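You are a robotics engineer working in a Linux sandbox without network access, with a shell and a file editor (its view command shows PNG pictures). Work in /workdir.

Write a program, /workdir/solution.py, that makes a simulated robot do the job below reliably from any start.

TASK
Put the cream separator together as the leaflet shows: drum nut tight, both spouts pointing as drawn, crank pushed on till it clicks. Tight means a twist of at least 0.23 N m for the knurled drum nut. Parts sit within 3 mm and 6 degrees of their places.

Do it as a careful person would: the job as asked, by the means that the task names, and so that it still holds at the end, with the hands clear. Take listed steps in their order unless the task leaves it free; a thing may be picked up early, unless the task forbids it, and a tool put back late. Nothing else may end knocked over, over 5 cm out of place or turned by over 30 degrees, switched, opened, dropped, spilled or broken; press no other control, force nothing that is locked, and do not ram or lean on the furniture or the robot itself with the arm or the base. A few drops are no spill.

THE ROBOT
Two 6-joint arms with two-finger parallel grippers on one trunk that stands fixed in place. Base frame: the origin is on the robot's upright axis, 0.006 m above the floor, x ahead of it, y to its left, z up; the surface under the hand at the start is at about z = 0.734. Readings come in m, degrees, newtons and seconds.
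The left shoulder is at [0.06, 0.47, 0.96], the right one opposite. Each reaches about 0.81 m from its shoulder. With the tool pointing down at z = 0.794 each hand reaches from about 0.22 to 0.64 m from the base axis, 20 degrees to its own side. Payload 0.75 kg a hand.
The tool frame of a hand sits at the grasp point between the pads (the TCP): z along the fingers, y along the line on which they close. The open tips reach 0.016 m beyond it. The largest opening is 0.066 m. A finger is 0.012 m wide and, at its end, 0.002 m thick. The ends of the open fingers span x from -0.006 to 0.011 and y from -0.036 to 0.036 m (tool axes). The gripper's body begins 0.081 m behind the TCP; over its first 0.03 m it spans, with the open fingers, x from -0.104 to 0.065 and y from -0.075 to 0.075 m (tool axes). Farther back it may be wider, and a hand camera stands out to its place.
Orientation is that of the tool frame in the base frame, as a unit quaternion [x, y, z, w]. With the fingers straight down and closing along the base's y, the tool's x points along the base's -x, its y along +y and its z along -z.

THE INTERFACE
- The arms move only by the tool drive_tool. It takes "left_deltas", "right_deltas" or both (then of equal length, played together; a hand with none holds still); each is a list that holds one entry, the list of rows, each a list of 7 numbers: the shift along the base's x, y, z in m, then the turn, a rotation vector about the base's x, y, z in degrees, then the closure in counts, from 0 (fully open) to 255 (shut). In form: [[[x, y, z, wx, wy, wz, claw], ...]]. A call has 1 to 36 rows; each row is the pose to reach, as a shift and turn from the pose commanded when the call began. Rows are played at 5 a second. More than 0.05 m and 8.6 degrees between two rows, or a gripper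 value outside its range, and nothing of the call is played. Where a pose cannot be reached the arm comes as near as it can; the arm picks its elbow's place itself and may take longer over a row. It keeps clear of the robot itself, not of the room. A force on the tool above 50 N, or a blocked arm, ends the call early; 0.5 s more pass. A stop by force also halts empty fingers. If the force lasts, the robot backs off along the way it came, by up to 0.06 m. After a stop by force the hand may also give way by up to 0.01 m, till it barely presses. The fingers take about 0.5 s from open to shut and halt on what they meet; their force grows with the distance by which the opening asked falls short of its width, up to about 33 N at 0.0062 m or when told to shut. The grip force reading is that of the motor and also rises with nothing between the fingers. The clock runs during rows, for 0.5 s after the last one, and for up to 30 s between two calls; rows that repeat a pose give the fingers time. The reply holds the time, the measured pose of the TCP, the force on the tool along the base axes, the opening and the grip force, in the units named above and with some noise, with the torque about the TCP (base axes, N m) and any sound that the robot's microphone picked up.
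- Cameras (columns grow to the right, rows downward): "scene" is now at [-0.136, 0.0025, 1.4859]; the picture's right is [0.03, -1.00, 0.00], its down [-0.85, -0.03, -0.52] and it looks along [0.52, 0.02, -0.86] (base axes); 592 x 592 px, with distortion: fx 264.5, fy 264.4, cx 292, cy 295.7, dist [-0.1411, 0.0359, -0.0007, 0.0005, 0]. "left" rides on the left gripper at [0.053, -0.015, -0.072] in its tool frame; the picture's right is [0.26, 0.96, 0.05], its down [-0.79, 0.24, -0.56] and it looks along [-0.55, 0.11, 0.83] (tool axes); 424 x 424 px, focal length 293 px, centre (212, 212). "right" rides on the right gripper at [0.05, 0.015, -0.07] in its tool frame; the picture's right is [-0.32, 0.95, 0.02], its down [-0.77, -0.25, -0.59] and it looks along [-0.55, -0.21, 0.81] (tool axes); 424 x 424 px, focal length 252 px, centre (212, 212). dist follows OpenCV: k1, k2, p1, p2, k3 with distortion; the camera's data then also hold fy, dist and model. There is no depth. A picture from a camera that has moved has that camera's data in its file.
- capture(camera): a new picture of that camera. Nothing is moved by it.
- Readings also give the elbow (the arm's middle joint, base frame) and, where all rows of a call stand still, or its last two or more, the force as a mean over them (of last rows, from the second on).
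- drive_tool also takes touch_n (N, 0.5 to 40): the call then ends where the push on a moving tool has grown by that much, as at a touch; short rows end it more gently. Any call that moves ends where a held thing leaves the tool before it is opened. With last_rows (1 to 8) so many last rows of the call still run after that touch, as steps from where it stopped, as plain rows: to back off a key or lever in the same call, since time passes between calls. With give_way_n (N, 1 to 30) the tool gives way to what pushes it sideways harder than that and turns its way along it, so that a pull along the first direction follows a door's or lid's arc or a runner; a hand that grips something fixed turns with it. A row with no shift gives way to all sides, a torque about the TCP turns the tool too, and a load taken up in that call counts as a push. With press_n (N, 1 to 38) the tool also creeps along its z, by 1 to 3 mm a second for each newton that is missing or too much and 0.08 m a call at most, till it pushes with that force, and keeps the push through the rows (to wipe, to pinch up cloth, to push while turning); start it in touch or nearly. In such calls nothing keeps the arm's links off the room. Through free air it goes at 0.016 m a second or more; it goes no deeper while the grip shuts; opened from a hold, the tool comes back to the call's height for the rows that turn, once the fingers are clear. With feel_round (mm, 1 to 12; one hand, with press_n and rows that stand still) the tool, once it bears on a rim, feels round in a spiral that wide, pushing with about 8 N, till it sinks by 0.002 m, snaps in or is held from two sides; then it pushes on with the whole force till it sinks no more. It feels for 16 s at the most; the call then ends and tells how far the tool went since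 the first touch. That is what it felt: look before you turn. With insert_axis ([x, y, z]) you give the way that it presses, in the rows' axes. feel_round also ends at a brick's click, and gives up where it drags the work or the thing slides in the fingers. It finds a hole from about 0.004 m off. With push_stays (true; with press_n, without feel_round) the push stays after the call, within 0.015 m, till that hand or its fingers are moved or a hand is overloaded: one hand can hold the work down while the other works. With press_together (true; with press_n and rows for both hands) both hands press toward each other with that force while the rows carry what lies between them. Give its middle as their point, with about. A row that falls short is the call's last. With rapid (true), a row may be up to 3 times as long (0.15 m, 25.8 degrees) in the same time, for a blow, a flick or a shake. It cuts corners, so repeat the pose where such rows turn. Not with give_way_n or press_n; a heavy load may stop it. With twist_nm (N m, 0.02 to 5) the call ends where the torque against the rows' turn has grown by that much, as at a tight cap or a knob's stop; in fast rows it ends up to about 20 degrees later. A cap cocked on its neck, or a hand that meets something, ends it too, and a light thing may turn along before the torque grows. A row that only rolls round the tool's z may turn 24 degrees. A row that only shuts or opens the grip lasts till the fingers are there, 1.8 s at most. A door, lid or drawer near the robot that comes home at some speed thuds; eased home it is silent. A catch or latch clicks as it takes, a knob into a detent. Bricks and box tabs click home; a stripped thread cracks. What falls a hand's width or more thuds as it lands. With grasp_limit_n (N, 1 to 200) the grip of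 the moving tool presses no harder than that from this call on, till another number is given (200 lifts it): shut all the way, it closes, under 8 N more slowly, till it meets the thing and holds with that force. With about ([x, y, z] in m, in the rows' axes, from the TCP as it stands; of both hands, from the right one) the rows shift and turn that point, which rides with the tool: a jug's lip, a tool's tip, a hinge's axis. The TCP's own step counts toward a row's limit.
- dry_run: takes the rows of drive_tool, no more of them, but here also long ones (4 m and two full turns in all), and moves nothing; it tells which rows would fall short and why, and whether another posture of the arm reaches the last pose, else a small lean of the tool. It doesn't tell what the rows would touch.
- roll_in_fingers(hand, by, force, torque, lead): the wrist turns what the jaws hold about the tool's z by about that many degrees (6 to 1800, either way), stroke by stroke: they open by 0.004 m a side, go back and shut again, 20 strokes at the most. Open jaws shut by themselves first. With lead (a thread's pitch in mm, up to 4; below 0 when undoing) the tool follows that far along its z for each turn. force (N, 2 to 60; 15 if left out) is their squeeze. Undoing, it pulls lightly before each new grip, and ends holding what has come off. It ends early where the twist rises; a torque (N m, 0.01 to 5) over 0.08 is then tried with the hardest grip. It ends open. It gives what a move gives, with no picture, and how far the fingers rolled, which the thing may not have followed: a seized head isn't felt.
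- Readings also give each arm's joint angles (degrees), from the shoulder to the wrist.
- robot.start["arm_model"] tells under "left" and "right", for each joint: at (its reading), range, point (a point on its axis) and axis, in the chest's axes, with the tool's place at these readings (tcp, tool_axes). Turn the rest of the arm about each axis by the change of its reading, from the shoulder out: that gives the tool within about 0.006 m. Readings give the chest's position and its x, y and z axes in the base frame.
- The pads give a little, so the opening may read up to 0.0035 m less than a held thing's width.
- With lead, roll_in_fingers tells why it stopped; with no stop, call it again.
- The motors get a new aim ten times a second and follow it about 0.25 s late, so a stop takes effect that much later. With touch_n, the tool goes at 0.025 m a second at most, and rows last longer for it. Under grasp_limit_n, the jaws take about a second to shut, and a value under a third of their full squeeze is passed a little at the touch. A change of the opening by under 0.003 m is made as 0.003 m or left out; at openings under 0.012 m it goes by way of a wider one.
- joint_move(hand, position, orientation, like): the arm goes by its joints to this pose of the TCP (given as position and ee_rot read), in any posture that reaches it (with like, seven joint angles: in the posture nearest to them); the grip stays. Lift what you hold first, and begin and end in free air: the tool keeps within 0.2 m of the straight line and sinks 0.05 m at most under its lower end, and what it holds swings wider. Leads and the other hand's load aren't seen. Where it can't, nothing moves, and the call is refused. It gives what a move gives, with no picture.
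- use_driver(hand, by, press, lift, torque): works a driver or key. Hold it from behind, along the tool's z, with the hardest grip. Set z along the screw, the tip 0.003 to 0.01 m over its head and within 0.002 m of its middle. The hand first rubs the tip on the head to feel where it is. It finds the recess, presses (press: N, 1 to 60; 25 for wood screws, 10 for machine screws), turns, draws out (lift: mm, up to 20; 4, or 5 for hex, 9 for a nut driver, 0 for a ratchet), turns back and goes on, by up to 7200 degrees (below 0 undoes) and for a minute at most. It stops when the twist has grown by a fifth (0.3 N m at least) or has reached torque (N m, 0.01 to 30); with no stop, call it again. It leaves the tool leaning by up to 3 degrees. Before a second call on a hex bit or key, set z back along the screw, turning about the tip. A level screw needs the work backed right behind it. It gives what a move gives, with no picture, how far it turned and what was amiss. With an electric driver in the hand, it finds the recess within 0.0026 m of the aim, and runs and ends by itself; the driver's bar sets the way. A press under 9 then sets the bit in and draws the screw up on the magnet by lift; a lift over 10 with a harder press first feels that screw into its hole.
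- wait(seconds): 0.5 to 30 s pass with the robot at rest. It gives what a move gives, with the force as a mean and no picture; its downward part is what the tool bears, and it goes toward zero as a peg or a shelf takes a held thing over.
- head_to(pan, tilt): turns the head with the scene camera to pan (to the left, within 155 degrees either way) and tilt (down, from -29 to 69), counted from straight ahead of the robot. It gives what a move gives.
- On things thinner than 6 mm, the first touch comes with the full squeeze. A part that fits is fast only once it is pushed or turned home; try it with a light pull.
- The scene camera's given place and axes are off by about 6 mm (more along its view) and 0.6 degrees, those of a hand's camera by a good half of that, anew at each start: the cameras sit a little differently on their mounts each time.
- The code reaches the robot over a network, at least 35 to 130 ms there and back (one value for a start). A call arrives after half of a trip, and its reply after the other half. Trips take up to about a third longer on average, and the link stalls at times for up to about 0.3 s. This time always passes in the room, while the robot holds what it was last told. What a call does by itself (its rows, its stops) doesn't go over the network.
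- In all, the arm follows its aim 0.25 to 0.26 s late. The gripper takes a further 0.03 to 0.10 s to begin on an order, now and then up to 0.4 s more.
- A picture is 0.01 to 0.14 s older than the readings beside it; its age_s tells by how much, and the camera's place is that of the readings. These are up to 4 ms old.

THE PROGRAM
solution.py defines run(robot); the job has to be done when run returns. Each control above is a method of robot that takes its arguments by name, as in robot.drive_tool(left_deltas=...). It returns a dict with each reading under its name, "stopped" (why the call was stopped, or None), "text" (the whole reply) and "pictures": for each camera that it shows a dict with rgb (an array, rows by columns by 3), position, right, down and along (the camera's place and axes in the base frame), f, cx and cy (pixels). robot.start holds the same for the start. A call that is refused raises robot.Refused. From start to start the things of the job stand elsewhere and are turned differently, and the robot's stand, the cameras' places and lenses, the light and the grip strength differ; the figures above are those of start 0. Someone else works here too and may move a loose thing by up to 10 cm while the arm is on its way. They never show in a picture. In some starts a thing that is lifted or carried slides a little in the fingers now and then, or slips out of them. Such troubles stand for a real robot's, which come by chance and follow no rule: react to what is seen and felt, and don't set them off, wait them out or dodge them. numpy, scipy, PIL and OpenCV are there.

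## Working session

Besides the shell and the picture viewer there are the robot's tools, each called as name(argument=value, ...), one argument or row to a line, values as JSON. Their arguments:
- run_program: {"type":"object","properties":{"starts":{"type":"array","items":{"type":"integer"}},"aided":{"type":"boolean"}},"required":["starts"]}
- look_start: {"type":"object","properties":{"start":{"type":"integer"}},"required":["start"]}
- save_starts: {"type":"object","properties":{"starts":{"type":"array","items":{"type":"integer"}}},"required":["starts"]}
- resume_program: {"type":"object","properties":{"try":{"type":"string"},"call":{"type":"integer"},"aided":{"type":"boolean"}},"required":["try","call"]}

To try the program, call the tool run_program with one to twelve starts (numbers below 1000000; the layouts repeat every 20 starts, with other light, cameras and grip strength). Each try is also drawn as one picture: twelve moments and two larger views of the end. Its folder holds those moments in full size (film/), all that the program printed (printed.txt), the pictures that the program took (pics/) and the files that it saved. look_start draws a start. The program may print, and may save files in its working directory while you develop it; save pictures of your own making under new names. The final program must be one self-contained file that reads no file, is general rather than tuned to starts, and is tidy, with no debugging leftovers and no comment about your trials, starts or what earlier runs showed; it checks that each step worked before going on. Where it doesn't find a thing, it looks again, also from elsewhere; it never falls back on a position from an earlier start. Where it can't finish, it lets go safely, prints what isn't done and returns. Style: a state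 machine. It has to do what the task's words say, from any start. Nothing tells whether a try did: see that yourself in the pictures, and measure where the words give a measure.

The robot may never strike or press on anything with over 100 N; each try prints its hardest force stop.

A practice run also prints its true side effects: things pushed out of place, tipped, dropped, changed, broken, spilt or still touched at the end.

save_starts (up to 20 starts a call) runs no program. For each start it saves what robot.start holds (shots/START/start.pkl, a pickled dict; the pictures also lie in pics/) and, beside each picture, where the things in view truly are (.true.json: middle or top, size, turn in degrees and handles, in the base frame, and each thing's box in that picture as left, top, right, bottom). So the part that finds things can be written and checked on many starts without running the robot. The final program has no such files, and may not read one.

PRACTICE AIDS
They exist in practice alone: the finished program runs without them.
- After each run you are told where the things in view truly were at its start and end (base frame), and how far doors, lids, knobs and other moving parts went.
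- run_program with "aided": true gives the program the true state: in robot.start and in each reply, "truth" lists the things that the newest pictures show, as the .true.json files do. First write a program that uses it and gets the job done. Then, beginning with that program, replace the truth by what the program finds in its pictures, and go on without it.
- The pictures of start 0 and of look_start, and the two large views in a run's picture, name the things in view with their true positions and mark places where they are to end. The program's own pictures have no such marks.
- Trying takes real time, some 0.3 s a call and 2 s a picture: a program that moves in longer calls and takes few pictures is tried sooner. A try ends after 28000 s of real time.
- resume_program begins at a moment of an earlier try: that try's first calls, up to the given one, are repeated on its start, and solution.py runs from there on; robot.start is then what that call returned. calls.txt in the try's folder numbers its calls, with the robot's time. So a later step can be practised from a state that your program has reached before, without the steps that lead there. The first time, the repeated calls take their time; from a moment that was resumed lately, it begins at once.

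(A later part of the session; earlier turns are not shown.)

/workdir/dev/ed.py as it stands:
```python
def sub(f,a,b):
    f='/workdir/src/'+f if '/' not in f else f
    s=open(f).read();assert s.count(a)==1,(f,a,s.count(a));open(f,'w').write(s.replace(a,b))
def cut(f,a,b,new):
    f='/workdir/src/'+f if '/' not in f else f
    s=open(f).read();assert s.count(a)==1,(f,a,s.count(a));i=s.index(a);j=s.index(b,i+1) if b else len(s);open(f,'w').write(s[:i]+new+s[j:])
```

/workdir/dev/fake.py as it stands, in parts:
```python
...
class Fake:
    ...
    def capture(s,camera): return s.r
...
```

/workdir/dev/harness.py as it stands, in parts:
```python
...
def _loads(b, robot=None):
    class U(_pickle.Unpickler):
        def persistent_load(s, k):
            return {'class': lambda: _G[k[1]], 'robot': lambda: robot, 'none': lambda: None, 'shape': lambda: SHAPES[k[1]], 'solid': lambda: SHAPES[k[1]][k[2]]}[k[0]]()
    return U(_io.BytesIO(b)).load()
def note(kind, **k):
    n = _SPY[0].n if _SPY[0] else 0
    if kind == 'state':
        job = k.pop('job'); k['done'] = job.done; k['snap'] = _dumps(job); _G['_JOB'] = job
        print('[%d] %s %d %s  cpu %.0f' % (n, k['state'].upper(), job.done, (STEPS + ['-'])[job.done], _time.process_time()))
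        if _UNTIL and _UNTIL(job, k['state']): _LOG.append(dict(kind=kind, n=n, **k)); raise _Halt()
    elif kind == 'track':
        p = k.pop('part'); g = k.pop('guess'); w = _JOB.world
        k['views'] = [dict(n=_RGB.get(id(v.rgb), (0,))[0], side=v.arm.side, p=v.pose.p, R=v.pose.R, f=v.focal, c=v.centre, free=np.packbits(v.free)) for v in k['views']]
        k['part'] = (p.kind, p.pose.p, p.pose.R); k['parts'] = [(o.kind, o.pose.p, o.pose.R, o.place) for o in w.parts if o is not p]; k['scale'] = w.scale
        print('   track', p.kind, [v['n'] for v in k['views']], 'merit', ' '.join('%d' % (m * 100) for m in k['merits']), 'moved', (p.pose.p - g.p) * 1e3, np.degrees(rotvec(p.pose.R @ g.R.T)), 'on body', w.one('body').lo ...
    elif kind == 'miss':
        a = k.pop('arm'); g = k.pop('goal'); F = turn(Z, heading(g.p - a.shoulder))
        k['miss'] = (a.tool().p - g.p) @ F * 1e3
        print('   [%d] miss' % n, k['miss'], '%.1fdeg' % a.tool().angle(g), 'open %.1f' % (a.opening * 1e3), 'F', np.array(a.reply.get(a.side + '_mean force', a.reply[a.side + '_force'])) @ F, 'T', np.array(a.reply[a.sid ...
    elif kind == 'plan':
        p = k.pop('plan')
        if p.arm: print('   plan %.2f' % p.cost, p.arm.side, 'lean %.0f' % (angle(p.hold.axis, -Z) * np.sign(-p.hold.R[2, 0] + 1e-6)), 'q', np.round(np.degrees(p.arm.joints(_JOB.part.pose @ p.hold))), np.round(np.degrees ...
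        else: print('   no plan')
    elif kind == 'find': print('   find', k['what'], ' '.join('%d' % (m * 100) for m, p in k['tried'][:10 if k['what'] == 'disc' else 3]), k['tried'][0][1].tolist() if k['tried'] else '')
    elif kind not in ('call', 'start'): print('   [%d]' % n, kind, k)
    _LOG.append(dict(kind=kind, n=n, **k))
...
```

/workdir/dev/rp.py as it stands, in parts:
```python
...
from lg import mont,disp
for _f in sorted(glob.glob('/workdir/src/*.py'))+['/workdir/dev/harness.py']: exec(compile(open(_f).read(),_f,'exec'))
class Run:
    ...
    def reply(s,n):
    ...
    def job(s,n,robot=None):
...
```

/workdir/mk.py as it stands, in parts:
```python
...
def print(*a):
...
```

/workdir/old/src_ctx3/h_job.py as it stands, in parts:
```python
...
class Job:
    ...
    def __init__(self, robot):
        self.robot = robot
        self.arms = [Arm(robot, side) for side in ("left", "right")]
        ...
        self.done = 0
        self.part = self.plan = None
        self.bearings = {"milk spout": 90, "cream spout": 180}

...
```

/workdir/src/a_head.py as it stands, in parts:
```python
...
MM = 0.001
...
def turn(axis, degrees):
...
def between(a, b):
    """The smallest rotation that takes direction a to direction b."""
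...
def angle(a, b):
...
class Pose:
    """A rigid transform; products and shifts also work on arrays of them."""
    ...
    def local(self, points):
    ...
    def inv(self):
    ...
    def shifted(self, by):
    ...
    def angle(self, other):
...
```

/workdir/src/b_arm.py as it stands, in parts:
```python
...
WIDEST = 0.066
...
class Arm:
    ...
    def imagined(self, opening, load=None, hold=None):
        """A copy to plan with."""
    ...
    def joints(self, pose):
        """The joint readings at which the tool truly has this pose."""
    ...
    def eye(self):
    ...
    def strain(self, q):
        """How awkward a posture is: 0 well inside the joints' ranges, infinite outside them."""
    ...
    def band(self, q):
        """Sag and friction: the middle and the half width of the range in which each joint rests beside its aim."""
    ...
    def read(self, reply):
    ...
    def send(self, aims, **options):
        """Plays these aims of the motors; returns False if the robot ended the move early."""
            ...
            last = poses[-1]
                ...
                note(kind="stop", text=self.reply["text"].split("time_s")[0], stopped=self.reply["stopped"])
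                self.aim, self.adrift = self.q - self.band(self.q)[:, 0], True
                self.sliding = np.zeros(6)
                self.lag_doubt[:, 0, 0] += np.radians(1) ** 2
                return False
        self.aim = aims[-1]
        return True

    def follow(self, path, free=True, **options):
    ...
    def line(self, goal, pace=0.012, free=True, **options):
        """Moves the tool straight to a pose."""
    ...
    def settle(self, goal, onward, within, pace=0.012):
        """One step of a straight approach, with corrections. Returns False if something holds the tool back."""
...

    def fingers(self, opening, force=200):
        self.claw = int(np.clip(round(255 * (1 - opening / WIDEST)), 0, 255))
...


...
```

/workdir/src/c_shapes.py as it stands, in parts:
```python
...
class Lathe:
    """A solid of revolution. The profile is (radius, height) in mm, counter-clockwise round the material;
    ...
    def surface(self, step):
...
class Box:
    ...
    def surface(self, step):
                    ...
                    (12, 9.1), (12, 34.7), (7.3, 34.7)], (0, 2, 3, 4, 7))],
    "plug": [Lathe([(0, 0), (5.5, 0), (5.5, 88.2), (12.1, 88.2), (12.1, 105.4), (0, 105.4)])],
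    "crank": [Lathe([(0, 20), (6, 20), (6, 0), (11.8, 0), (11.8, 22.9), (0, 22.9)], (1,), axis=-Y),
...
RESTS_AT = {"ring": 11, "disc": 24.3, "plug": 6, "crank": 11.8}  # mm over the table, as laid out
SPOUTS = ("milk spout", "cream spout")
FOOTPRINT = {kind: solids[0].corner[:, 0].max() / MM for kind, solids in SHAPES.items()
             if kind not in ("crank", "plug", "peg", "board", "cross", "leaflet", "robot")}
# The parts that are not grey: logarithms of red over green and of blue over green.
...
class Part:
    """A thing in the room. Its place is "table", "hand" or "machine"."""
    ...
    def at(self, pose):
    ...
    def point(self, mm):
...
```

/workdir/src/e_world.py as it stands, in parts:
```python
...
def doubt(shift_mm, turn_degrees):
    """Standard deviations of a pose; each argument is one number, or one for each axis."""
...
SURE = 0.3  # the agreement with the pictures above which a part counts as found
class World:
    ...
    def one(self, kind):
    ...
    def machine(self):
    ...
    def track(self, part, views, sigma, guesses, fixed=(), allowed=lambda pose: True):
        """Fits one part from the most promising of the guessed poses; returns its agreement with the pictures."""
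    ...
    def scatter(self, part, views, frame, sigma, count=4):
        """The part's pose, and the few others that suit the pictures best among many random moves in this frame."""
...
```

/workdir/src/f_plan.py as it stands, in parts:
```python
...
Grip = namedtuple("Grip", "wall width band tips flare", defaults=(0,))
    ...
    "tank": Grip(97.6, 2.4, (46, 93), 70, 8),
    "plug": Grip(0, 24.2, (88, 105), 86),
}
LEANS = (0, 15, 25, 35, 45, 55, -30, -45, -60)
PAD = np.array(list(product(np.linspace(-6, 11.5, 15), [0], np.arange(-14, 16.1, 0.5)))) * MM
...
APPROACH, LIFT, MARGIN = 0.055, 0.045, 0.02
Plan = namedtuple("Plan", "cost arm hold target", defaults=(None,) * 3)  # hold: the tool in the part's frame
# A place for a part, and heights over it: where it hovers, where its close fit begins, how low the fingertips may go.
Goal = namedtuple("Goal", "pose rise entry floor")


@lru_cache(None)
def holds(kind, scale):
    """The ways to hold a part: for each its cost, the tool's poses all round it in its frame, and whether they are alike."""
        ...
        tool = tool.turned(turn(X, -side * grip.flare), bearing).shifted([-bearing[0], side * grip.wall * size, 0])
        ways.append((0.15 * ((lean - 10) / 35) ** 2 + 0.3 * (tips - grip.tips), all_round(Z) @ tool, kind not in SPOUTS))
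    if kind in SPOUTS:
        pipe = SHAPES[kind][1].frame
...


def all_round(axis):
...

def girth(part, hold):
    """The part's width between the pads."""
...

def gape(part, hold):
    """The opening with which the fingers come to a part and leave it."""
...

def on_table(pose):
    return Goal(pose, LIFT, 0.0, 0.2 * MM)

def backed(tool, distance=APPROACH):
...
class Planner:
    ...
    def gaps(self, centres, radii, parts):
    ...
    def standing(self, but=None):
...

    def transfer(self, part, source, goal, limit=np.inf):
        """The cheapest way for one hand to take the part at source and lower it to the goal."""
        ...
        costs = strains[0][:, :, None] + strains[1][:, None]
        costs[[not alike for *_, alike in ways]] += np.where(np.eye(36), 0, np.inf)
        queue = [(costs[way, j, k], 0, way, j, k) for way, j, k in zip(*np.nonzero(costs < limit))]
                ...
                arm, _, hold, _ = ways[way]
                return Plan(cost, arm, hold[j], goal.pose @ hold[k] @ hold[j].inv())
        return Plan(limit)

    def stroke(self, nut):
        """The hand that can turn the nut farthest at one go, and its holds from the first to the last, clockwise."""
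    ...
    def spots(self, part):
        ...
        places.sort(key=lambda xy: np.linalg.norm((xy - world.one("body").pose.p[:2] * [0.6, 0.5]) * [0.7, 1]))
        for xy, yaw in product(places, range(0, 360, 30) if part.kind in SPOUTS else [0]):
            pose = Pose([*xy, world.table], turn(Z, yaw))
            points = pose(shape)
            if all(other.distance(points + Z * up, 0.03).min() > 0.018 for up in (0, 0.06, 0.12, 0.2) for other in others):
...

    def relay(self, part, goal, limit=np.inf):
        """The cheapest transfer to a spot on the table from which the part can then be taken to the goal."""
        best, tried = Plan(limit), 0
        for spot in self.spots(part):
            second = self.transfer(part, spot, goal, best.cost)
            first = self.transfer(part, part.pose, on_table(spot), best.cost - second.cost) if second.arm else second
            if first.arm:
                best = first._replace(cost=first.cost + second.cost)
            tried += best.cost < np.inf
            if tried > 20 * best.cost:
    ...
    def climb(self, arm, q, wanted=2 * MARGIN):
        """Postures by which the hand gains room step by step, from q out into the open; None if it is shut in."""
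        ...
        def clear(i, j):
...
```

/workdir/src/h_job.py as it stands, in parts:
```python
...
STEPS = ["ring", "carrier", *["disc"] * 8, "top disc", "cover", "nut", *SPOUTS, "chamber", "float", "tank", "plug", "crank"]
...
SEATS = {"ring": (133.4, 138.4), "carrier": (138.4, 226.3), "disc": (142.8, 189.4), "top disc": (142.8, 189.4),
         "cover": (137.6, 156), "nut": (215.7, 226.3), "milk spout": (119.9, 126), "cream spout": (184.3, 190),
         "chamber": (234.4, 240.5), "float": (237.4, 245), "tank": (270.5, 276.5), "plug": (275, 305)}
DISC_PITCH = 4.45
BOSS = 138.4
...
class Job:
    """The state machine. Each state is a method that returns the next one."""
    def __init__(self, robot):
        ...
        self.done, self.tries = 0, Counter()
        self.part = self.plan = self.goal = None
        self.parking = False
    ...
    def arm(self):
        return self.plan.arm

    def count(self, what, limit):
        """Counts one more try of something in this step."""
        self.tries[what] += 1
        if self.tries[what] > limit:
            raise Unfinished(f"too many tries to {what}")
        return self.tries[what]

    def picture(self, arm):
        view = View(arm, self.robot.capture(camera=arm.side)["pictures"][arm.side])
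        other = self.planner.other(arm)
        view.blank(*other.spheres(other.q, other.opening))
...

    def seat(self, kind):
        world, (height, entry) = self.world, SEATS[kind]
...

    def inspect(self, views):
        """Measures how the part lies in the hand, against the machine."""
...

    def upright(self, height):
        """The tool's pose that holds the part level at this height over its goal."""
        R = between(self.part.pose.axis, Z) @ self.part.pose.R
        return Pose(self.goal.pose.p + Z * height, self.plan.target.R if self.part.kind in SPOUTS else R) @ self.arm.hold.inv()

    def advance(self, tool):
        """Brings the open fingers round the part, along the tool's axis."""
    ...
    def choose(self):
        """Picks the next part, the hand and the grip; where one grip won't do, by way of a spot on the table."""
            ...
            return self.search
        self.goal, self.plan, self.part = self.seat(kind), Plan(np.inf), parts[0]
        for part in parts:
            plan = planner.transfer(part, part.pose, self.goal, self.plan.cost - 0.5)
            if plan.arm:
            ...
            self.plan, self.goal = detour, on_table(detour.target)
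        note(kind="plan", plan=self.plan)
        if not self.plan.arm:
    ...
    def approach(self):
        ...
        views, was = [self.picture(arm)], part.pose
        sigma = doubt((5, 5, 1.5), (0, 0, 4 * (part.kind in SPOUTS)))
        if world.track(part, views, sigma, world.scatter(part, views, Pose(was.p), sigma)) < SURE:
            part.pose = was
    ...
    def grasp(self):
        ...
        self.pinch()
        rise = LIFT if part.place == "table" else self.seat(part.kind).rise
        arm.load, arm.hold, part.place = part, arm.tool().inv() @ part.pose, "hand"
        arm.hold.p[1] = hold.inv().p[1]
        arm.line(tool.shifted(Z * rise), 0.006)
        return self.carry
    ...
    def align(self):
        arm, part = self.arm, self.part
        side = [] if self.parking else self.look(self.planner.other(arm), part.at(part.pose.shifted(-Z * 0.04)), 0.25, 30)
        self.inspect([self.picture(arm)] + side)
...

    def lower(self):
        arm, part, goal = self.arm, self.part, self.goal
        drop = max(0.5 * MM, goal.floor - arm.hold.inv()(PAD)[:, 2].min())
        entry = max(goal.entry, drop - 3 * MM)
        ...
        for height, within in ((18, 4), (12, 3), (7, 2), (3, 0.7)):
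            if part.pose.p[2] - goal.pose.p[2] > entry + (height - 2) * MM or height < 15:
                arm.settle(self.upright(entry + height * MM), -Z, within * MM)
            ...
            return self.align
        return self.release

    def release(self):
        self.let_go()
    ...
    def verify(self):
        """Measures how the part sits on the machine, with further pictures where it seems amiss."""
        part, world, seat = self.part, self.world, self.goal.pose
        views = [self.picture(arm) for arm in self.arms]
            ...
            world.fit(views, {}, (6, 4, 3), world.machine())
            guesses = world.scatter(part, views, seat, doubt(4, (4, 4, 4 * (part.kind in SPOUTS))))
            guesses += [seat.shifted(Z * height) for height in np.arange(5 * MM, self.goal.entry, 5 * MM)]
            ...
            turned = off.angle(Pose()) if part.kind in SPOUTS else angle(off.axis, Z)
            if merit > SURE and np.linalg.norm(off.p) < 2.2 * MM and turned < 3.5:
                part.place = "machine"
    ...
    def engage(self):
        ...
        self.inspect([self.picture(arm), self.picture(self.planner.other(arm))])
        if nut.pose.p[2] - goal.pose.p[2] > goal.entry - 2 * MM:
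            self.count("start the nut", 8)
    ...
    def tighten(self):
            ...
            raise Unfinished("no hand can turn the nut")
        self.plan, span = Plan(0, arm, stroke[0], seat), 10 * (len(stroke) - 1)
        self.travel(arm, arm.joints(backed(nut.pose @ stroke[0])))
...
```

View /workdir/tmp/a.png

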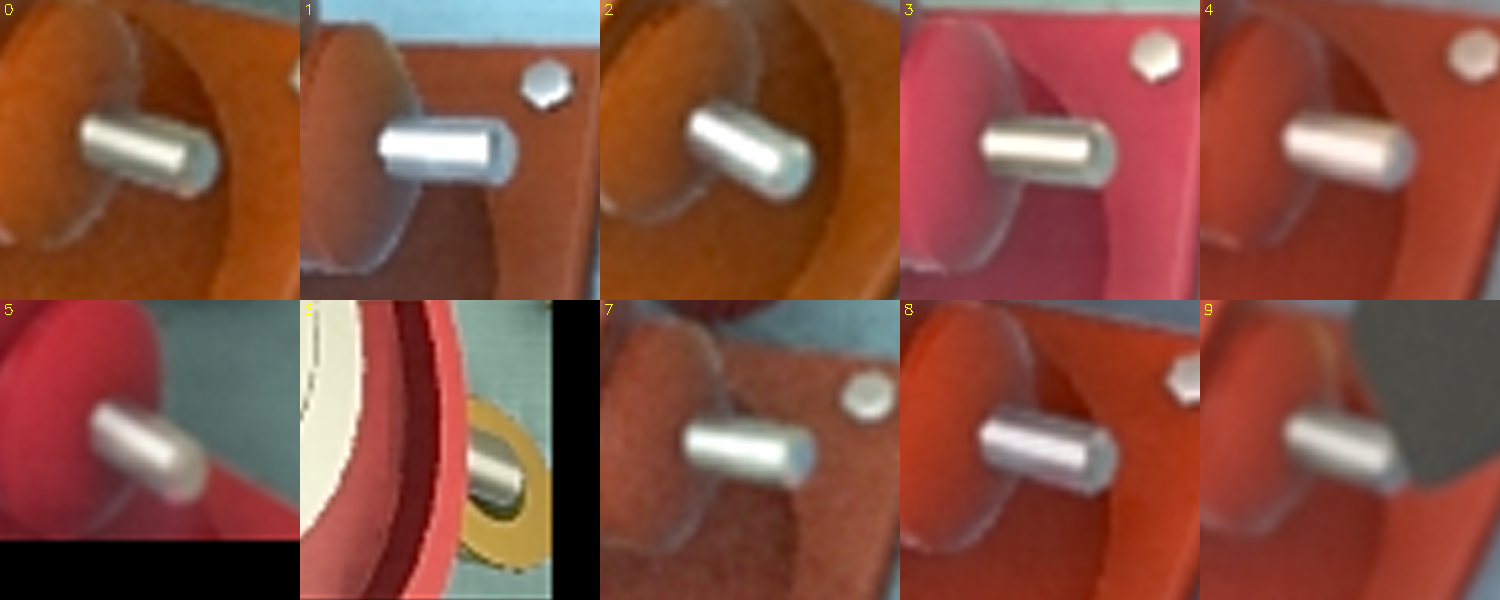

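```bash
cd /workdir/dev && python - <<'E'
from ed import *
sub('c_shapes.py','''    "plug": [Lathe([(0, 0), (5.5, 0), (5.5, 88.2), (12.1, 88.2), (12.1, 105.4), (0, 105.4)])],''',
'''    "plug": [Lathe([(0, 0), (5.5, 0), (5.5, 88.2), (12.1, 88.2), (12.1, 105.2), (9, 108.3), (0, 108.3)])],''')
sub('c_shapes.py','''SPOUTS = ("milk spout", "cream spout")
''','''SPOUTS = ("milk spout", "cream spout")
UNROUND = (*SPOUTS, "crank")
''')
sub('f_plan.py','''    "plug": Grip(0, 24.2, (88, 105), 86),
''','''    "plug": Grip(0, 24.2, (88, 105), 86),
    "crank": Grip(0, 7, (-6.3, 6.3), -7),
''')
sub('f_plan.py','''# A place for a part, and heights over it: where it hovers, where its close fit begins, how low the fingertips may go.
Goal = namedtuple("Goal", "pose rise entry floor")''','''# A place for a part, the way out of it, and heights along that way: where the part hovers, where its close fit
# begins, how low the fingertips may go.
Goal = namedtuple("Goal", "pose out rise entry floor")''')
sub('f_plan.py','''        ways.append((0.15 * ((lean - 10) / 35) ** 2 + 0.3 * (tips - grip.tips), all_round(Z) @ tool, kind not in SPOUTS))
''','''        cost = 0.15 * ((lean - 10) / 35) ** 2 + 0.3 * (tips - grip.tips)
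        if kind == "crank":
            ways.append((cost, beside_hub(tool, size), False))
        else:
            ways.append((cost, all_round(Z) @ tool, kind not in SPOUTS))
''')
sub('f_plan.py','''def girth(part, hold):''','''def beside_hub(tool, size):
    """The tool on the crank's arm, from either face and either way round, as near the hub as the fingers allow."""
    tools = Pose(R=[turn(X, face) @ turn(Z, way) for face, way in product((0, 180), repeat=2)]) @ tool
    for k in range(4):
        x, _, z = tools[k](PAD * [1.15, 1, 1]).T
        tools.p[k] += [(np.sqrt(np.maximum((16 * size) ** 2 - z * z, 0)) - x).max(), -18.1 * size, 0]
    return tools


def girth(part, hold):''')
sub('f_plan.py','''    return Goal(pose, LIFT, 0.0, 0.2 * MM)''','''    return Goal(pose, Z, LIFT, 0.0, 0.2 * MM + table - pose.p[2])''')
sub('f_plan.py','def on_table(pose):','def on_table(pose, table):')
cut('f_plan.py','    def transfer(self, part, source, goal, limit=np.inf):','        @lru_cache(None)','''    def cheapest(self, part, source, goals, limit):
        """The cheapest transfer to any of the goals."""
        best = Plan(limit)
        for goal in goals:
            best = min(best, self.transfer(part, source, goal, best.cost), key=lambda plan: plan.cost)
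        return best

    def transfer(self, part, source, goal, limit):
        """The cheapest way for one hand to take the part at source and bring it to the goal."""
        ways = [(arm, *way) for arm in self.world.arms for way in holds(part.kind, part.scale)]
        ends, others, count = (source, goal.pose), self.standing(part), len(ways[0][2].p)
        postures, strains = {}, np.zeros((2, len(ways), count))
        for end, (way, (arm, cost, hold, _)) in product((0, 1), enumerate(ways)):
            tool = ends[end] @ hold
            above = tool.shifted((Z * LIFT, goal.out * goal.rise)[end])
            tool = tool.shifted(Z * end * max(0, goal.floor - hold[0](PAD)[:, 2].min()))
            q = postures[end, way] = np.array([arm.joints(pose) for pose in (tool, backed(tool), above)])
            strains[end, way] = arm.strain(q).max(0) + cost + 0.05 * q[0, :, 5] ** 2

''')
sub('f_plan.py','np.where(np.eye(36), 0, np.inf)','np.where(np.eye(count), 0, np.inf)')
sub('f_plan.py','''                return Plan(cost, arm, hold[j], goal.pose @ hold[k] @ hold[j].inv())''','''                return Plan(cost, arm, hold[j], goal._replace(pose=goal.pose @ hold[k] @ hold[j].inv()))''')
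sub('f_plan.py','''"cost arm hold target"''','''"cost arm hold goal"''')
sub('f_plan.py','''        for xy, yaw in product(places, range(0, 360, 30) if part.kind in SPOUTS else [0]):
            pose = Pose([*xy, world.table], turn(Z, yaw))
''','''        lying = part.pose.R if part.kind == "crank" else np.eye(3)
        for xy, yaw in product(places, range(0, 360, 30) if part.kind in UNROUND else [0]):
            pose = Pose([*xy, world.table - (shape @ lying[2]).min()], turn(Z, yaw) @ lying)
''')
sub('f_plan.py','''    def relay(self, part, goal, limit=np.inf):
        """The cheapest transfer to a spot on the table from which the part can then be taken to the goal."""''','''    def relay(self, part, goals, limit):
        """The cheapest transfer to a spot on the table from which the part can then be taken to a goal."""''')
sub('f_plan.py','''            second = self.transfer(part, spot, goal, best.cost)
            first = self.transfer(part, part.pose, on_table(spot), best.cost - second.cost) if second.arm else second
            if first.arm:
                best = first._replace(cost=first.cost + second.cost)
''','''            second = self.cheapest(part, spot, goals, best.cost)
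            if second.arm:
                first = self.transfer(part, part.pose, on_table(spot, self.world.table), best.cost - second.cost)
                best = first._replace(cost=first.cost + second.cost) if first.arm else best
''')
sub('b_arm.py','''                self.aim, self.adrift = self.q - self.band(self.q)[:, 0], True
                self.sliding = np.zeros(6)
                self.lag_doubt[:, 0, 0] += np.radians(1) ** 2
                return False
        self.aim = aims[-1]
        return True
''','''                self.lose_aim()
                return False
        self.aim = aims[-1]
        return True

    def lose_aim(self):
        """The robot has set the motors' aim by itself, to about where the tool is."""
        self.aim, self.adrift, self.sliding = self.q - self.band(self.q)[:, 0], True, np.zeros(6)
        self.lag_doubt[:, 0, 0] += np.radians(1) ** 2
''')
sub('b_arm.py','''    def fingers(self''','''    def press(self, way, force):
        """Pushes this way with this force; returns whether something clicked."""
        self.send([self.aim] * 12, press_n=force, insert_axis=way.tolist())
        self.lose_aim()
        return "click" in self.reply["text"]

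    def fingers(self''')
s=open('/workdir/src/h_job.py').read()
s=s.replace('self.plan.target','self.goal.pose')
open('/workdir/src/h_job.py','w').write(s)
sub('h_job.py','"float": (237.4, 245), "tank": (270.5, 276.5), "plug": (275, 305)}','"float": (238.7, 245), "tank": (270.3, 276.5), "plug": (279.5, 305)}\nSHAFT = (0, -70, 94.3), 18  # where the crank\'s hub ends up, and the shaft\'s length\nPUSH_FITS = {"plug": 14, "crank": 8}  # over so many mm')
sub('h_job.py','self.part = self.plan = self.goal = None','self.part = self.plan = None')
sub('h_job.py','''        return self.plan.arm

''','''        return self.plan.arm

    @property
    def goal(self):
        return self.plan.goal

    @property
    def height(self):
        """How far the part still is from its goal, along the way in."""
        return (self.part.pose.p - self.goal.pose.p) @ self.goal.out

''')
cut('h_job.py','    def seat(self, kind):','    def inspect','''    def seats(self, kind):
        """The goals for a part of this kind: one, but for the crank, which fits its round shaft at any turn."""
        world, body, size = self.world, self.world.one("body"), MM * self.world.scale
        if kind == "crank":
            cranks = [Part(kind, Pose(body.point(SHAFT[0]), body.pose.R @ turn(Y, by)), world.scale) for by in range(0, 360, 6)]
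            others = [part for part in world.parts if part.kind not in ("body", "crank")]
            return [Goal(crank.pose, -body.pose.R[:, 1], SHAFT[1] * size + 0.024, SHAFT[1] * size, -np.inf)
                    for crank in cranks if self.planner.gaps(crank.surface(), 0.012, others).min() > 0]
        height, entry = SEATS[kind]
        height += DISC_PITCH * STEPS[:self.done].count("disc") if "disc" in kind else 0
        pose = body.pose @ Pose(Z * height * size, turn(Z, self.bearings.get(kind, 0)))
        rise = max(part.surface()[:, 2].max() for part in world.machine()) + 0.024 - pose.p[2]
        return [Goal(pose, Z, rise, (entry - height) * size, (BOSS - height) * size + 1.5 * MM)]

''')
cut('h_job.py','    def upright(self, height):','    def advance','''    def upright(self, height):
        """The tool's pose that holds the part square to its goal, at this height over it."""
        R = self.goal.pose.R if self.part.kind in UNROUND else between(self.part.pose.axis, Z) @ self.part.pose.R
        return Pose(self.goal.pose.p + self.goal.out * height, R) @ self.arm.hold.inv()

''')
cut('h_job.py','        self.goal, self.plan, self.part = self.seat(kind)','        note(kind="plan"','''        seats, self.plan, self.part = self.seats(kind), Plan(np.inf), parts[0]
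        for part in parts:
            plan = planner.cheapest(part, part.pose, seats, self.plan.cost - 0.5)
            if plan.arm:
                self.plan, self.part = plan, part
        detour = planner.relay(self.part, seats, self.plan.cost - 2) if self.plan.cost > 4.5 else Plan(np.inf)
        self.parking, self.plan = bool(detour.arm), detour if detour.arm else self.plan
''')
sub('h_job.py','''(0, 0, 4 * (part.kind in SPOUTS)))
        if world''','''(0, 0, 4 * (part.kind in UNROUND)))
        if world''')
sub('h_job.py','''        rise = LIFT if part.place == "table" else self.seat(part.kind).rise
''','''        source = on_table(part.pose, self.world.table) if part.place == "table" else self.seats(part.kind)[0]
''')
sub('h_job.py','arm.line(tool.shifted(Z * rise), 0.006)','arm.line(tool.shifted(source.out * source.rise), 0.006)')
sub('h_job.py','self.goal.pose.shifted(Z * self.goal.rise) @ self.plan.hold','self.goal.pose.shifted(self.goal.out * self.goal.rise) @ self.plan.hold')
sub('h_job.py','part.at(part.pose.shifted(-Z * 0.04))','part.at(part.pose.shifted(-Z * 0.04 * self.goal.out[2]))')
s=open('/workdir/src/h_job.py').read()
i=s.index('    def lower(self)');j=s.index('    def release(self)')
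b=s[i:j].replace(', -Z,',', -goal.out,').replace('part.pose.p[2] - goal.pose.p[2]','self.height')
b=b.replace('drop = max(0.5 * MM, goal','drop = max(0.5 * MM, PUSH_FITS.get(part.kind, 0) * MM * (not self.parking), goal')
b=b.replace('        return self.release','        return self.press if part.kind in PUSH_FITS and not self.parking else self.release')
b+='''    def press(self):
        """Pushes the part home, harder and harder."""
        arm, goal = self.arm, self.goal
        for force in (10, 16, 24, 32, 38):
            clicked = arm.press(-goal.out, force)
            note(kind="press", force=force, clicked=clicked, height=self.height / MM, F=arm.reply[arm.side + "_force"])
            if clicked or self.part.kind == "plug" and self.height < 1.5 * MM:
                break
        arm.settle(self.upright(self.height), -goal.out, 1.5 * MM)
        return self.release

'''
open('/workdir/src/h_job.py','w').write(s[:i]+b+s[j:])
sub('h_job.py','''        if nut.pose.p[2] - goal.pose.p[2] > goal.entry - 2 * MM:''','''        if self.height > goal.entry - 2 * MM:''')
sub('h_job.py','Plan(0, arm, stroke[0], seat)','Plan(0, arm, stroke[0], self.goal)')
cut('h_job.py','''            guesses = world.scatter(part, views, seat, doubt(4''','''            if merit > SURE and np''','''            spins = {"crank": (4, 60, 4), **dict.fromkeys(SPOUTS, 4)}.get(part.kind, (4, 4, 0))
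            guesses = world.scatter(part, views, seat, doubt(4, spins))
            guesses += [seat.shifted(out * height) for height in np.arange(5 * MM, self.goal.entry, 5 * MM)]
            merit = world.track(part, views, doubt(5, 8), guesses, world.machine(), lambda pose: (pose.p - seat.p) @ out > -2 * MM)
            off = seat.inv() @ part.pose
            turned = off.angle(Pose()) if part.kind in SPOUTS else angle(off.R @ seat.R.T @ out, seat.R.T @ out)
''')
sub('h_job.py','part, world, seat = self.part, self.world, self.goal.pose','part, world, seat, out = self.part, self.world, self.goal.pose, self.goal.out')
sub('/workdir/dev/harness.py','p.target @ p.hold','p.goal.pose @ p.hold')
sub('/workdir/dev/harness.py',"return {'class': lambda: _G[k[1]],","return {'class': lambda: _G.get('_OLD' + k[1], _G[k[1]]),")
E
cat > x_old.py <<'E'

_OLDGoal=namedtuple('Goal','pose rise entry floor')
def _patch(job):
    job.__dict__.pop('goal',None)
E
cat > t14.py <<'E'
from rp import *
exec(open('x_old.py').read())
R=Run('022:5');J=R.job(830);_patch(J);J.part.place='machine';J.done=19;J.tries.clear();t=time.time();J.choose();print(J.parking,time.time()-t)
T=J.goal.pose@J.plan.hold;print(J.plan.hold.p*1e3,T.R.round(2).tolist(),J.goal.pose.R[:,0])
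E
python t14.py
```

```text
Traceback (most recent call last):
  File "/workdir/dev/t14.py", line 3, in <module>
    R=Run('022:5');J=R.job(830);_patch(J);J.part.place='machine';J.done=19;J.tries.clear();t=time.time();J.choose();print(J.parking,time.time()-t)
                     ~~~~~^^^^^
  File "/workdir/dev/rp.py", line 18, in job
    e=[e for e in s.of('state') if e['n']<=n][-1];j=_loads(e['snap'],robot);globals()['_JOB']=j;return j
                                                    ~~~~~~^^^^^^^^^^^^^^^^^
  File "/workdir/dev/harness.py", line 22, in _loads
    return U(_io.BytesIO(b)).load()
           ~~~~~~~~~~~~~~~~~~~~~~^^
TypeError: Goal.__new__() missing 1 required positional argument: 'floor'
```

```bash
cd /workdir/dev && sed -i "s/^exec(open('x_old.py').read())/import rp;exec(open('x_old.py').read(),rp._G);_patch=rp._G['_patch']/" t14.py && python t14.py
```

```text
   plan 1.05 right lean -145 q [ 34. -49. 111. -93.  22. 124.] [  69.  -26.   71. -100.   56.  131.]
False 29.745401859283447
[ 29.2 -16.9 -13.2] [[-0.32, -0.11, 0.94], [-0.04, 0.99, 0.1], [-0.95, 0.0, -0.33]] [-0.8 -0.1 -0.6]
```

```bash
cd /workdir/dev && python - <<'E'
from ed import *
cut('f_plan.py','    def cheapest(self','    def stroke(self','''    def transfer(self, part, source, goals, limit):
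        """The cheapest way for one hand to take the part at source and bring it to one of the goals."""
        ways = [(arm, *way) for arm in self.world.arms for way in holds(part.kind, part.scale)]
        ends, others = [Goal(source, Z, LIFT, 0, -np.inf), *goals], self.standing(part)
        postures, queue = {}, []
        for way, (arm, cost, hold, alike) in enumerate(ways):
            strains = []
            for end, (pose, out, rise, _, floor) in enumerate(ends):
                tool = pose.shifted(Z * max(0, floor - (pose @ hold[0])(PAD)[:, 2].min())) @ hold
                q = np.array([arm.joints(each) for each in (tool, backed(tool), pose.shifted(out * rise) @ hold)])
                strains.append(arm.strain(q).max(0) + cost + 0.05 * q[0, :, 5] ** 2)
                postures[end, way] = q
                if strains[0].min() >= limit:
                    break
                costs = strains[0][:, None] + strains[end] + np.where(alike | np.eye(len(hold.p), dtype=bool), 0, np.inf)
                queue += [(costs[j, k], 0, way, j, end, k) for j, k in zip(*np.nonzero(costs < limit)) if end]

        @lru_cache(None)
        def crowding(way, end, k):
            arm, _, hold, _ = ways[way]
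            return self.crowding(arm, postures[end, way][:, k], gape(part, hold[k]), others + [part.at(ends[end].pose)])

        @lru_cache(None)
        def shut_in(way, end, k):
            arm, _, hold, _ = ways[way]
            empty, loaded = arm.imagined(WIDEST), arm.imagined(girth(part, hold[k]), part, hold[k].inv())
            return not (self.climb(empty, postures[end, way][1, k]) and self.climb(loaded, postures[end, way][2, k]))

        heapify(queue)
        while queue and queue[0][0] < limit:
            cost, checked, way, j, end, k = heappop(queue)
            if checked < 2:
                heappush(queue, (cost + (crowding(way, end, k) if checked else crowding(way, 0, j)), checked + 1, way, j, end, k))
            elif not (shut_in(way, 0, j) or shut_in(way, end, k)):
                arm, _, hold, _ = ways[way]
                return Plan(cost, arm, hold[j], ends[end]._replace(pose=ends[end].pose @ hold[k] @ hold[j].inv()))
        return Plan(limit)

''')
sub('f_plan.py','''def on_table(pose, table):
    return Goal(pose, Z, LIFT, 0.0, 0.2 * MM + table - pose.p[2])


''','')
sub('f_plan.py','self.cheapest(part, spot, goals, best.cost)','self.transfer(part, spot, goals, best.cost)')
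sub('f_plan.py','on_table(spot, self.world.table), best.cost','[Goal(spot, Z, LIFT, 0, self.world.table + 0.2 * MM)], best.cost')
sub('f_plan.py','''# A place for a part, the way out of it, and heights along that way: where the part hovers, where its close fit
# begins, how low the fingertips may go.''','''# A place for a part, the way out of it, how far out the part hovers and its close fit begins, and the height below
# which the fingertips must not go.''')
sub('h_job.py','planner.cheapest(','planner.transfer(')
sub('h_job.py','(BOSS - height) * size + 1.5 * MM','world.table + BOSS * size + 1.5 * MM')
sub('h_job.py','goal.floor - arm.hold.inv()(PAD)[:, 2].min()','goal.floor - self.upright(0)(PAD)[:, 2].min()')
sub('h_job.py','''        source = on_table(part.pose, self.world.table) if part.place == "table" else self.seats(part.kind)[0]
''','''        seat = self.seats(part.kind)[0]
        lift = Z * LIFT if part.place == "table" else seat.out * seat.rise
''')
sub('h_job.py','tool.shifted(source.out * source.rise)','tool.shifted(lift)')
E
python t14.py
cat > x_c.py <<'E'

_OLDGoal=namedtuple('Goal','pose rise entry floor')
def _patch(job):
    g=job.__dict__.pop('goal',None);job.plan=job.plan._replace(goal=job.seats('plug')[0]._replace(pose=Pose(job.seats('plug')[0].pose.p,job.plan.goal.R)))
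E
cd ..; ./mk.py -r 022_start5 821 press -x dev/x_c.py -u 'job.done==20 or max(job.tries.values(),default=0)>1'
```

```text
   plan 1.05 right lean -145 q [ 34. -49. 111. -93.  22. 124.] [  69.  -26.   71. -100.   56.  131.]
False 6.041653156280518
[ 29.2 -16.9 -13.2] [[-0.32, -0.11, 0.94], [-0.04, 0.99, 0.1], [-0.95, 0.0, -0.33]] [-0.8 -0.1 -0.6]
release 18
```

resume_program(
  try="022_start5",
  call=821,
  aided=true,
)

```text
start 5: the program ran to its end; ended at 1667 s after 42 calls; force stops 0; side effects: sep crank is still touched; picture: runs/024_start5/film.png
truly, at the start (base frame, m): rubber sealing ring middle [0.453, -0.168, 0.753], turned -100.0 degrees; disc carrier middle [0.322, 0.101, 0.77], turned 7.0 degrees; cone disc middle [0.234, 0.454, 0.77], turned -55.0 degrees; cone disc middle [0.256, 0.375, 0.77], turned 20.0 degrees; cone disc middle [0.278, 0.295, 0.77], turned 130.0 degrees; cone disc middle [0.299, 0.216, 0.77], turned 59.0 degrees; cone disc middle [0.314, 0.476, 0.77], turned 16.0 degrees; cone disc middle [0.335, 0.397, 0.77], turned 66.0 degrees; cone disc middle [0.357, 0.317, 0.77], turned -83.0 degrees; cone disc middle [0.379, 0.238, 0.77], turned -179.0 degrees; brass top disc middle [0.295, 0.572, 0.753], turned 173.0 degrees; drum cover middle [0.366, 0.01, 0.776], turned -97.0 degrees; white milk spout middle [0.622, 0.122, 0.772], turned 31.0 degrees; yellow cream spout middle [0.609, -0.09, 0.765], turned 113.0 degrees; float chamber middle [0.507, 0.403, 0.759], turned -20.0 degrees; red float middle [0.434, -0.026, 0.751], turned 64.0 degrees
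truly, at the end (base frame, m): white milk spout middle [0.454, 0.123, 0.883], turned -175.0 degrees; yellow cream spout middle [0.417, 0.078, 0.937], turned -84.0 degrees; float chamber middle [0.457, 0.083, 0.977], turned -74.0 degrees; milk tank middle [0.457, 0.083, 1.034], turned 24.0 degrees; white tap plug middle [0.457, 0.083, 1.05], turned 171.0 degrees; crank handle middle [0.447, -0.066, 0.807], turned -174.0 degrees; ring rest middle [0.449, -0.168, 0.745], turned -93.0 degrees; plug holder middle [0.286, -0.147, 0.756], turned -92.0 degrees; drying board middle [0.306, 0.346, 0.761], turned -75.0 degrees
wall 84 cpu 8 calls 863
```

```bash
cd /workdir && ./o.sh 024:5 821 900 m
```

```text
821 PRESS [822] press {'force': 10, 'clicked': False, 'height': (-0.01), 'F': [7.8, -6.9, 14.1]}
[823] miss [-0.5 -0. -0.1] 0.5deg open 21.0 F [-12.3 0.3 4.3]
823 RELEASE 826 VERIFY track plug [827, 828] merit 70 70 70 70 70 35 35 34 21 moved [0.7 -1.3 0.1] [-0.7 -0.5 -0.] on body [0.6 -1.4 279.6]
[828] CHOOSE 19 crank plan 1.05 right lean -145 q [34. -49. 111. -93. 22. 124.] [69. -26. 71. -100. 56. 131.]
828 APPROACH track crank [830] merit 73 70 73 73 moved [0.1 1.5 0.5] [0. -0. -0.2] on body
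830 GRASP [832] miss [-2.1 1. -0.7] 0.5deg open 20.2 F [-8.7 -1.2 5.4]
[833] miss [-0. -0.4 0.] 0.3deg open 20.2 F [-7.9 -0.2 6.3]
[834] miss [0.1 1. 0.1] 0.2deg open 20.2 F [-9.3 -2.4 4.9]
[835] miss [-0.4 -0.7 -0.2] 0.4deg open 20.2 F [-7.9 -0.1 5.4]
837 CARRY 838 ALIGN track crank [842, 841] merit 64 49 62 64 64 64 moved [0.3 0.7 0.9] [0.5 -0.1 -0.5] on body [-2.8 -111.5 94.9]
842 LOWER [843] miss [-0.7 -0.7 -0.7] 0.4deg open 6.7 F [-10.6 -4.3 4.8]
[844] miss [-0.3 0.2 0.1] 0.3deg open 6.7 F [-11.4 -5.6 4.4]
[845] miss [-0.2 -0.4 0.1] 0.2deg open 6.7 F [-12. -4.6 4.8]
[846] miss [-0.4 -1.1 1.4] 0.1deg open 6.7 F [-12.8 -3.7 5.7]
[847] miss [0.2 0.5 -1.] 0.3deg open 6.7 F [-11.1 -4.4 4.]
[848] miss [0.5 0.3 -1.] 0.3deg open 6.7 F [-11.8 -4.7 6.]
[849] miss [-0.5 -1. -0.] 0.2deg open 6.7 F [-13. -3.9 4.7]
[850] miss [-4.1 -5.3 -1.4] 1.9deg open 7.0 F [-29.3 -6.7 11.4]
[851] miss [-2.9 -5.9 -3.3] 1.4deg open 7.0 F [-31.2 -7.5 10.1]
852 ALIGN track crank [854, 853] merit 66 34 66 66 66 66 moved [-1.3 0.3 2.5] [1.5 -5.4 0.7] on body [-1.4 -110.8 98.5]
854 LOWER [855] miss [-0.3 -0.5 0.4] 0.4deg open 6.7 F [-0.4 0.2 -8.6]
[856] miss [-0.1 -0.1 -0.3] 0.2deg open 6.7 F [-12.7 -3.9 4.6]
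[857] miss [-0.5 0.5 -0.6] 0.1deg open 6.7 F [-12.5 -4.9 4.1]
[858] miss [0.9 -0.2 1.2] 0.3deg open 6.7 F [-11.6 -4. 4.9]
[859] miss [0.7 1.3 -0.5] 0.7deg open 6.7 F [-5.3 -1.7 2.3]
[860] miss [-0.7 -0.3 -1.] 0.4deg open 6.7 F [-13.1 -4.8 5.2]
[861] miss [-4.7 -4.4 -1.4] 1.6deg open 6.7 F [-24.5 -4.5 7.3]
[862] miss [-3. -5.3 -3.5] 1.5deg open 7.3 F [-30.7 -7.6 9.5]
863 ALIGN wall 84 calls 863
```

```bash
cd /workdir && ./tv.py 3 500 -z 2.2 024:5 830 854 -b 830 854
```

```text
(no output)
```

View /workdir/tmp/a.png

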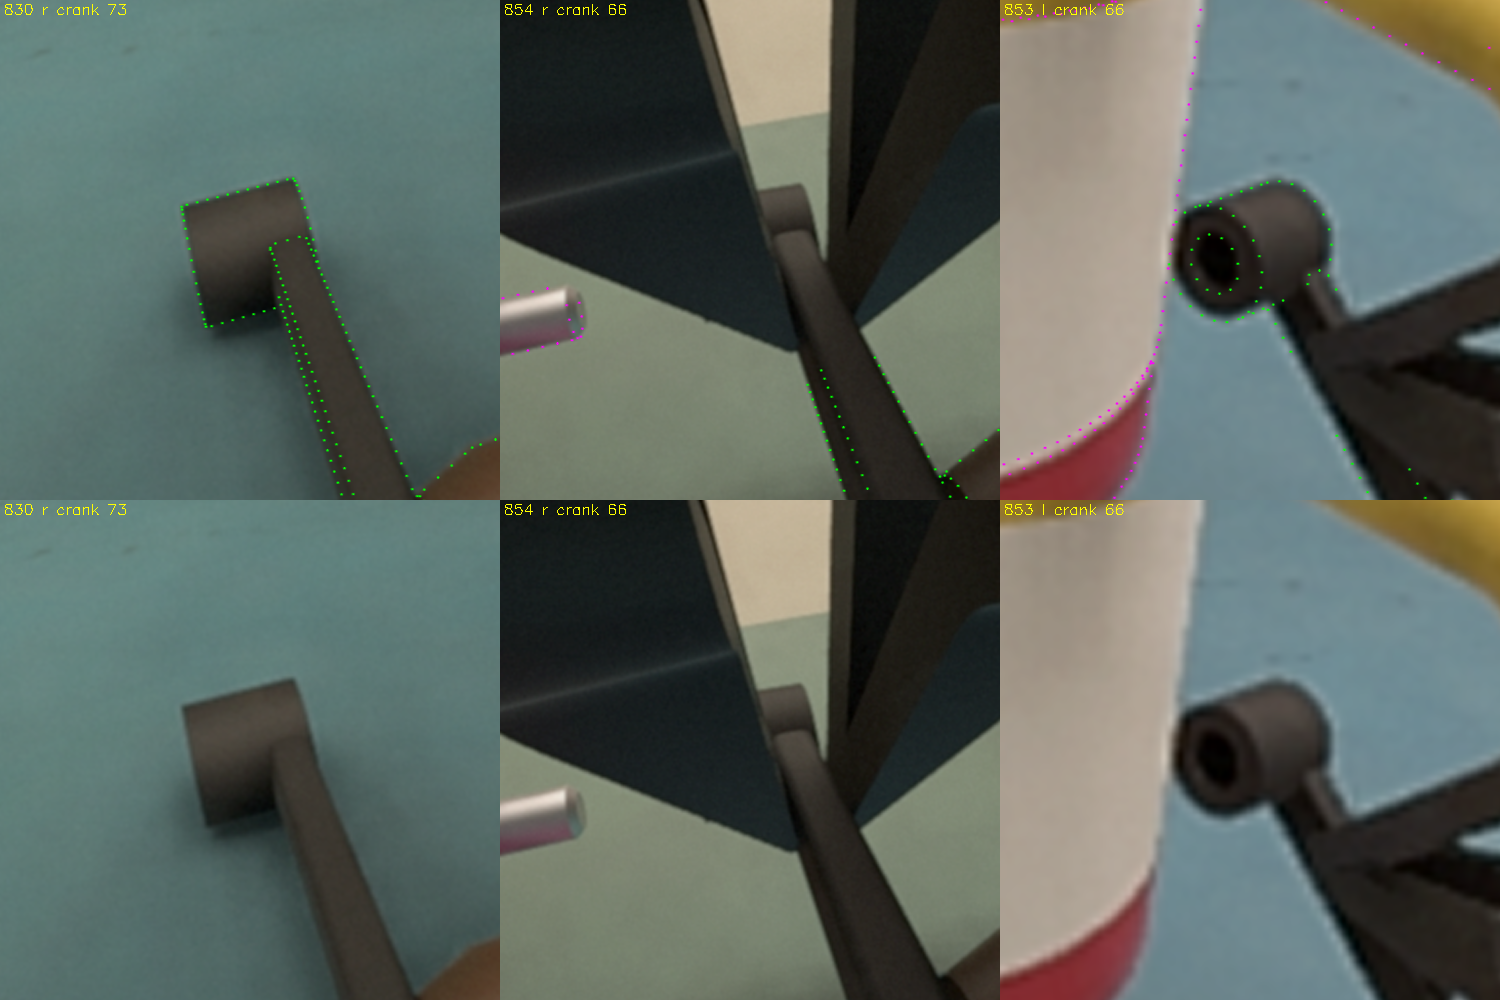

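```bash
cd /workdir && cat > dev/x_plug.py <<'E'

def _exp(job):
    arm=job.arm;r=job.robot;goal=job.goal
    def show(t):
        rep=r.capture(camera='right');r.capture(camera='left')
        print(t,[ (x['centre'],x['tilt'],x['yaw']) for x in rep.get('truth',[]) if 'crank' in x['name']],'hub',job.world.one('body').local(job.part.pose.p)*1e3,'open',arm.opening,'F',arm.reply[arm.side+'_force'],arm.reply['text'].split('time_s')[0][:200])
    for h in (30,25,21,18,16): arm.settle(job.upright(h*MM),-goal.out,.8*MM)
    show('before')
    for n in (6,12,18,24,30,38):
        c=arm.press(-goal.out,n);show(n)
        if c: break
    return None
Job.exp=_exp
E
./mk.py -r 024_start5 854 exp -x dev/x_plug.py
```

```text
lower 19
```

resume_program(
  try="024_start5",
  call=854,
  aided=true,
)

```text
start 5: the program ran to its end; ended at 1677 s after 26 calls; force stops 4, the hardest at 50 N; side effects: sep crank is still touched; picture: runs/025_start5/film.png
truly, at the start (base frame, m): rubber sealing ring middle [0.453, -0.168, 0.753], turned -100.0 degrees; disc carrier middle [0.322, 0.101, 0.77], turned 7.0 degrees; cone disc middle [0.234, 0.454, 0.77], turned -55.0 degrees; cone disc middle [0.256, 0.375, 0.77], turned 20.0 degrees; cone disc middle [0.278, 0.295, 0.77], turned 130.0 degrees; cone disc middle [0.299, 0.216, 0.77], turned 59.0 degrees; cone disc middle [0.314, 0.476, 0.77], turned 16.0 degrees; cone disc middle [0.335, 0.397, 0.77], turned 66.0 degrees; cone disc middle [0.357, 0.317, 0.77], turned -83.0 degrees; cone disc middle [0.379, 0.238, 0.77], turned -179.0 degrees; brass top disc middle [0.295, 0.572, 0.753], turned 173.0 degrees; drum cover middle [0.366, 0.01, 0.776], turned -97.0 degrees; white milk spout middle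 [0.622, 0.122, 0.772], turned 31.0 degrees; yellow cream spout middle [0.609, -0.09, 0.765], turned 113.0 degrees; float chamber middle [0.507, 0.403, 0.759], turned -20.0 degrees; red float middle [0.434, -0.026, 0.751], turned 64.0 degrees
truly, at the end (base frame, m): white milk spout middle [0.454, 0.123, 0.883], turned -175.0 degrees; yellow cream spout middle [0.417, 0.078, 0.937], turned -84.0 degrees; float chamber middle [0.457, 0.083, 0.977], turned -74.0 degrees; milk tank middle [0.457, 0.083, 1.034], turned 24.0 degrees; white tap plug middle [0.457, 0.083, 1.05], turned 171.0 degrees; crank handle middle [0.444, -0.027, 0.802], turned -174.0 degrees; ring rest middle [0.449, -0.168, 0.745], turned -93.0 degrees; plug holder middle [0.286, -0.147, 0.756], turned -92.0 degrees; drying board middle [0.306, 0.346, 0.761], turned -75.0 degrees
before [([0.442, -0.04, 0.806], 90, -175.0)] hub [ -0.7 -87.3  94.3] open 0.0067 F [-3.5, -12.8, 4.6] 
6 [([0.443, -0.038, 0.802], 92, -173.0)] hub [  1.4 -86.2  92.1] open 0.007 F [-5.4, -3.6, 4.2] 
12 [([0.444, -0.027, 0.801], 90, -174.0)] hub [  3.3 -73.6  90.4] open 0.007 F [-19.3, -38.7, 12.5] 
18 [([0.444, -0.027, 0.802], 90, -174.0)] hub [  3.3 -74.9  90.3] open 0.0073 F [-2.9, -1.8, 2.6] 
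24 [([0.444, -0.027, 0.802], 90, -174.0)] hub [  4.6 -75.1  89.3] open 0.0076 F [-2.6, 5.0, 1.7] 
30 [([0.444, -0.027, 0.802], 90, -174.0)] hub [  6.2 -76.1  87.9] open 0.0081 F [0.6, 9.7, 0.2] 
38 [([0.444, -0.027, 0.802], 90, -174.0)] hub [  7.8 -77.1  86.8] open 0.0087 F [0.5, 10.6, 0.6] 
wall 30 cpu 0 calls 880
```

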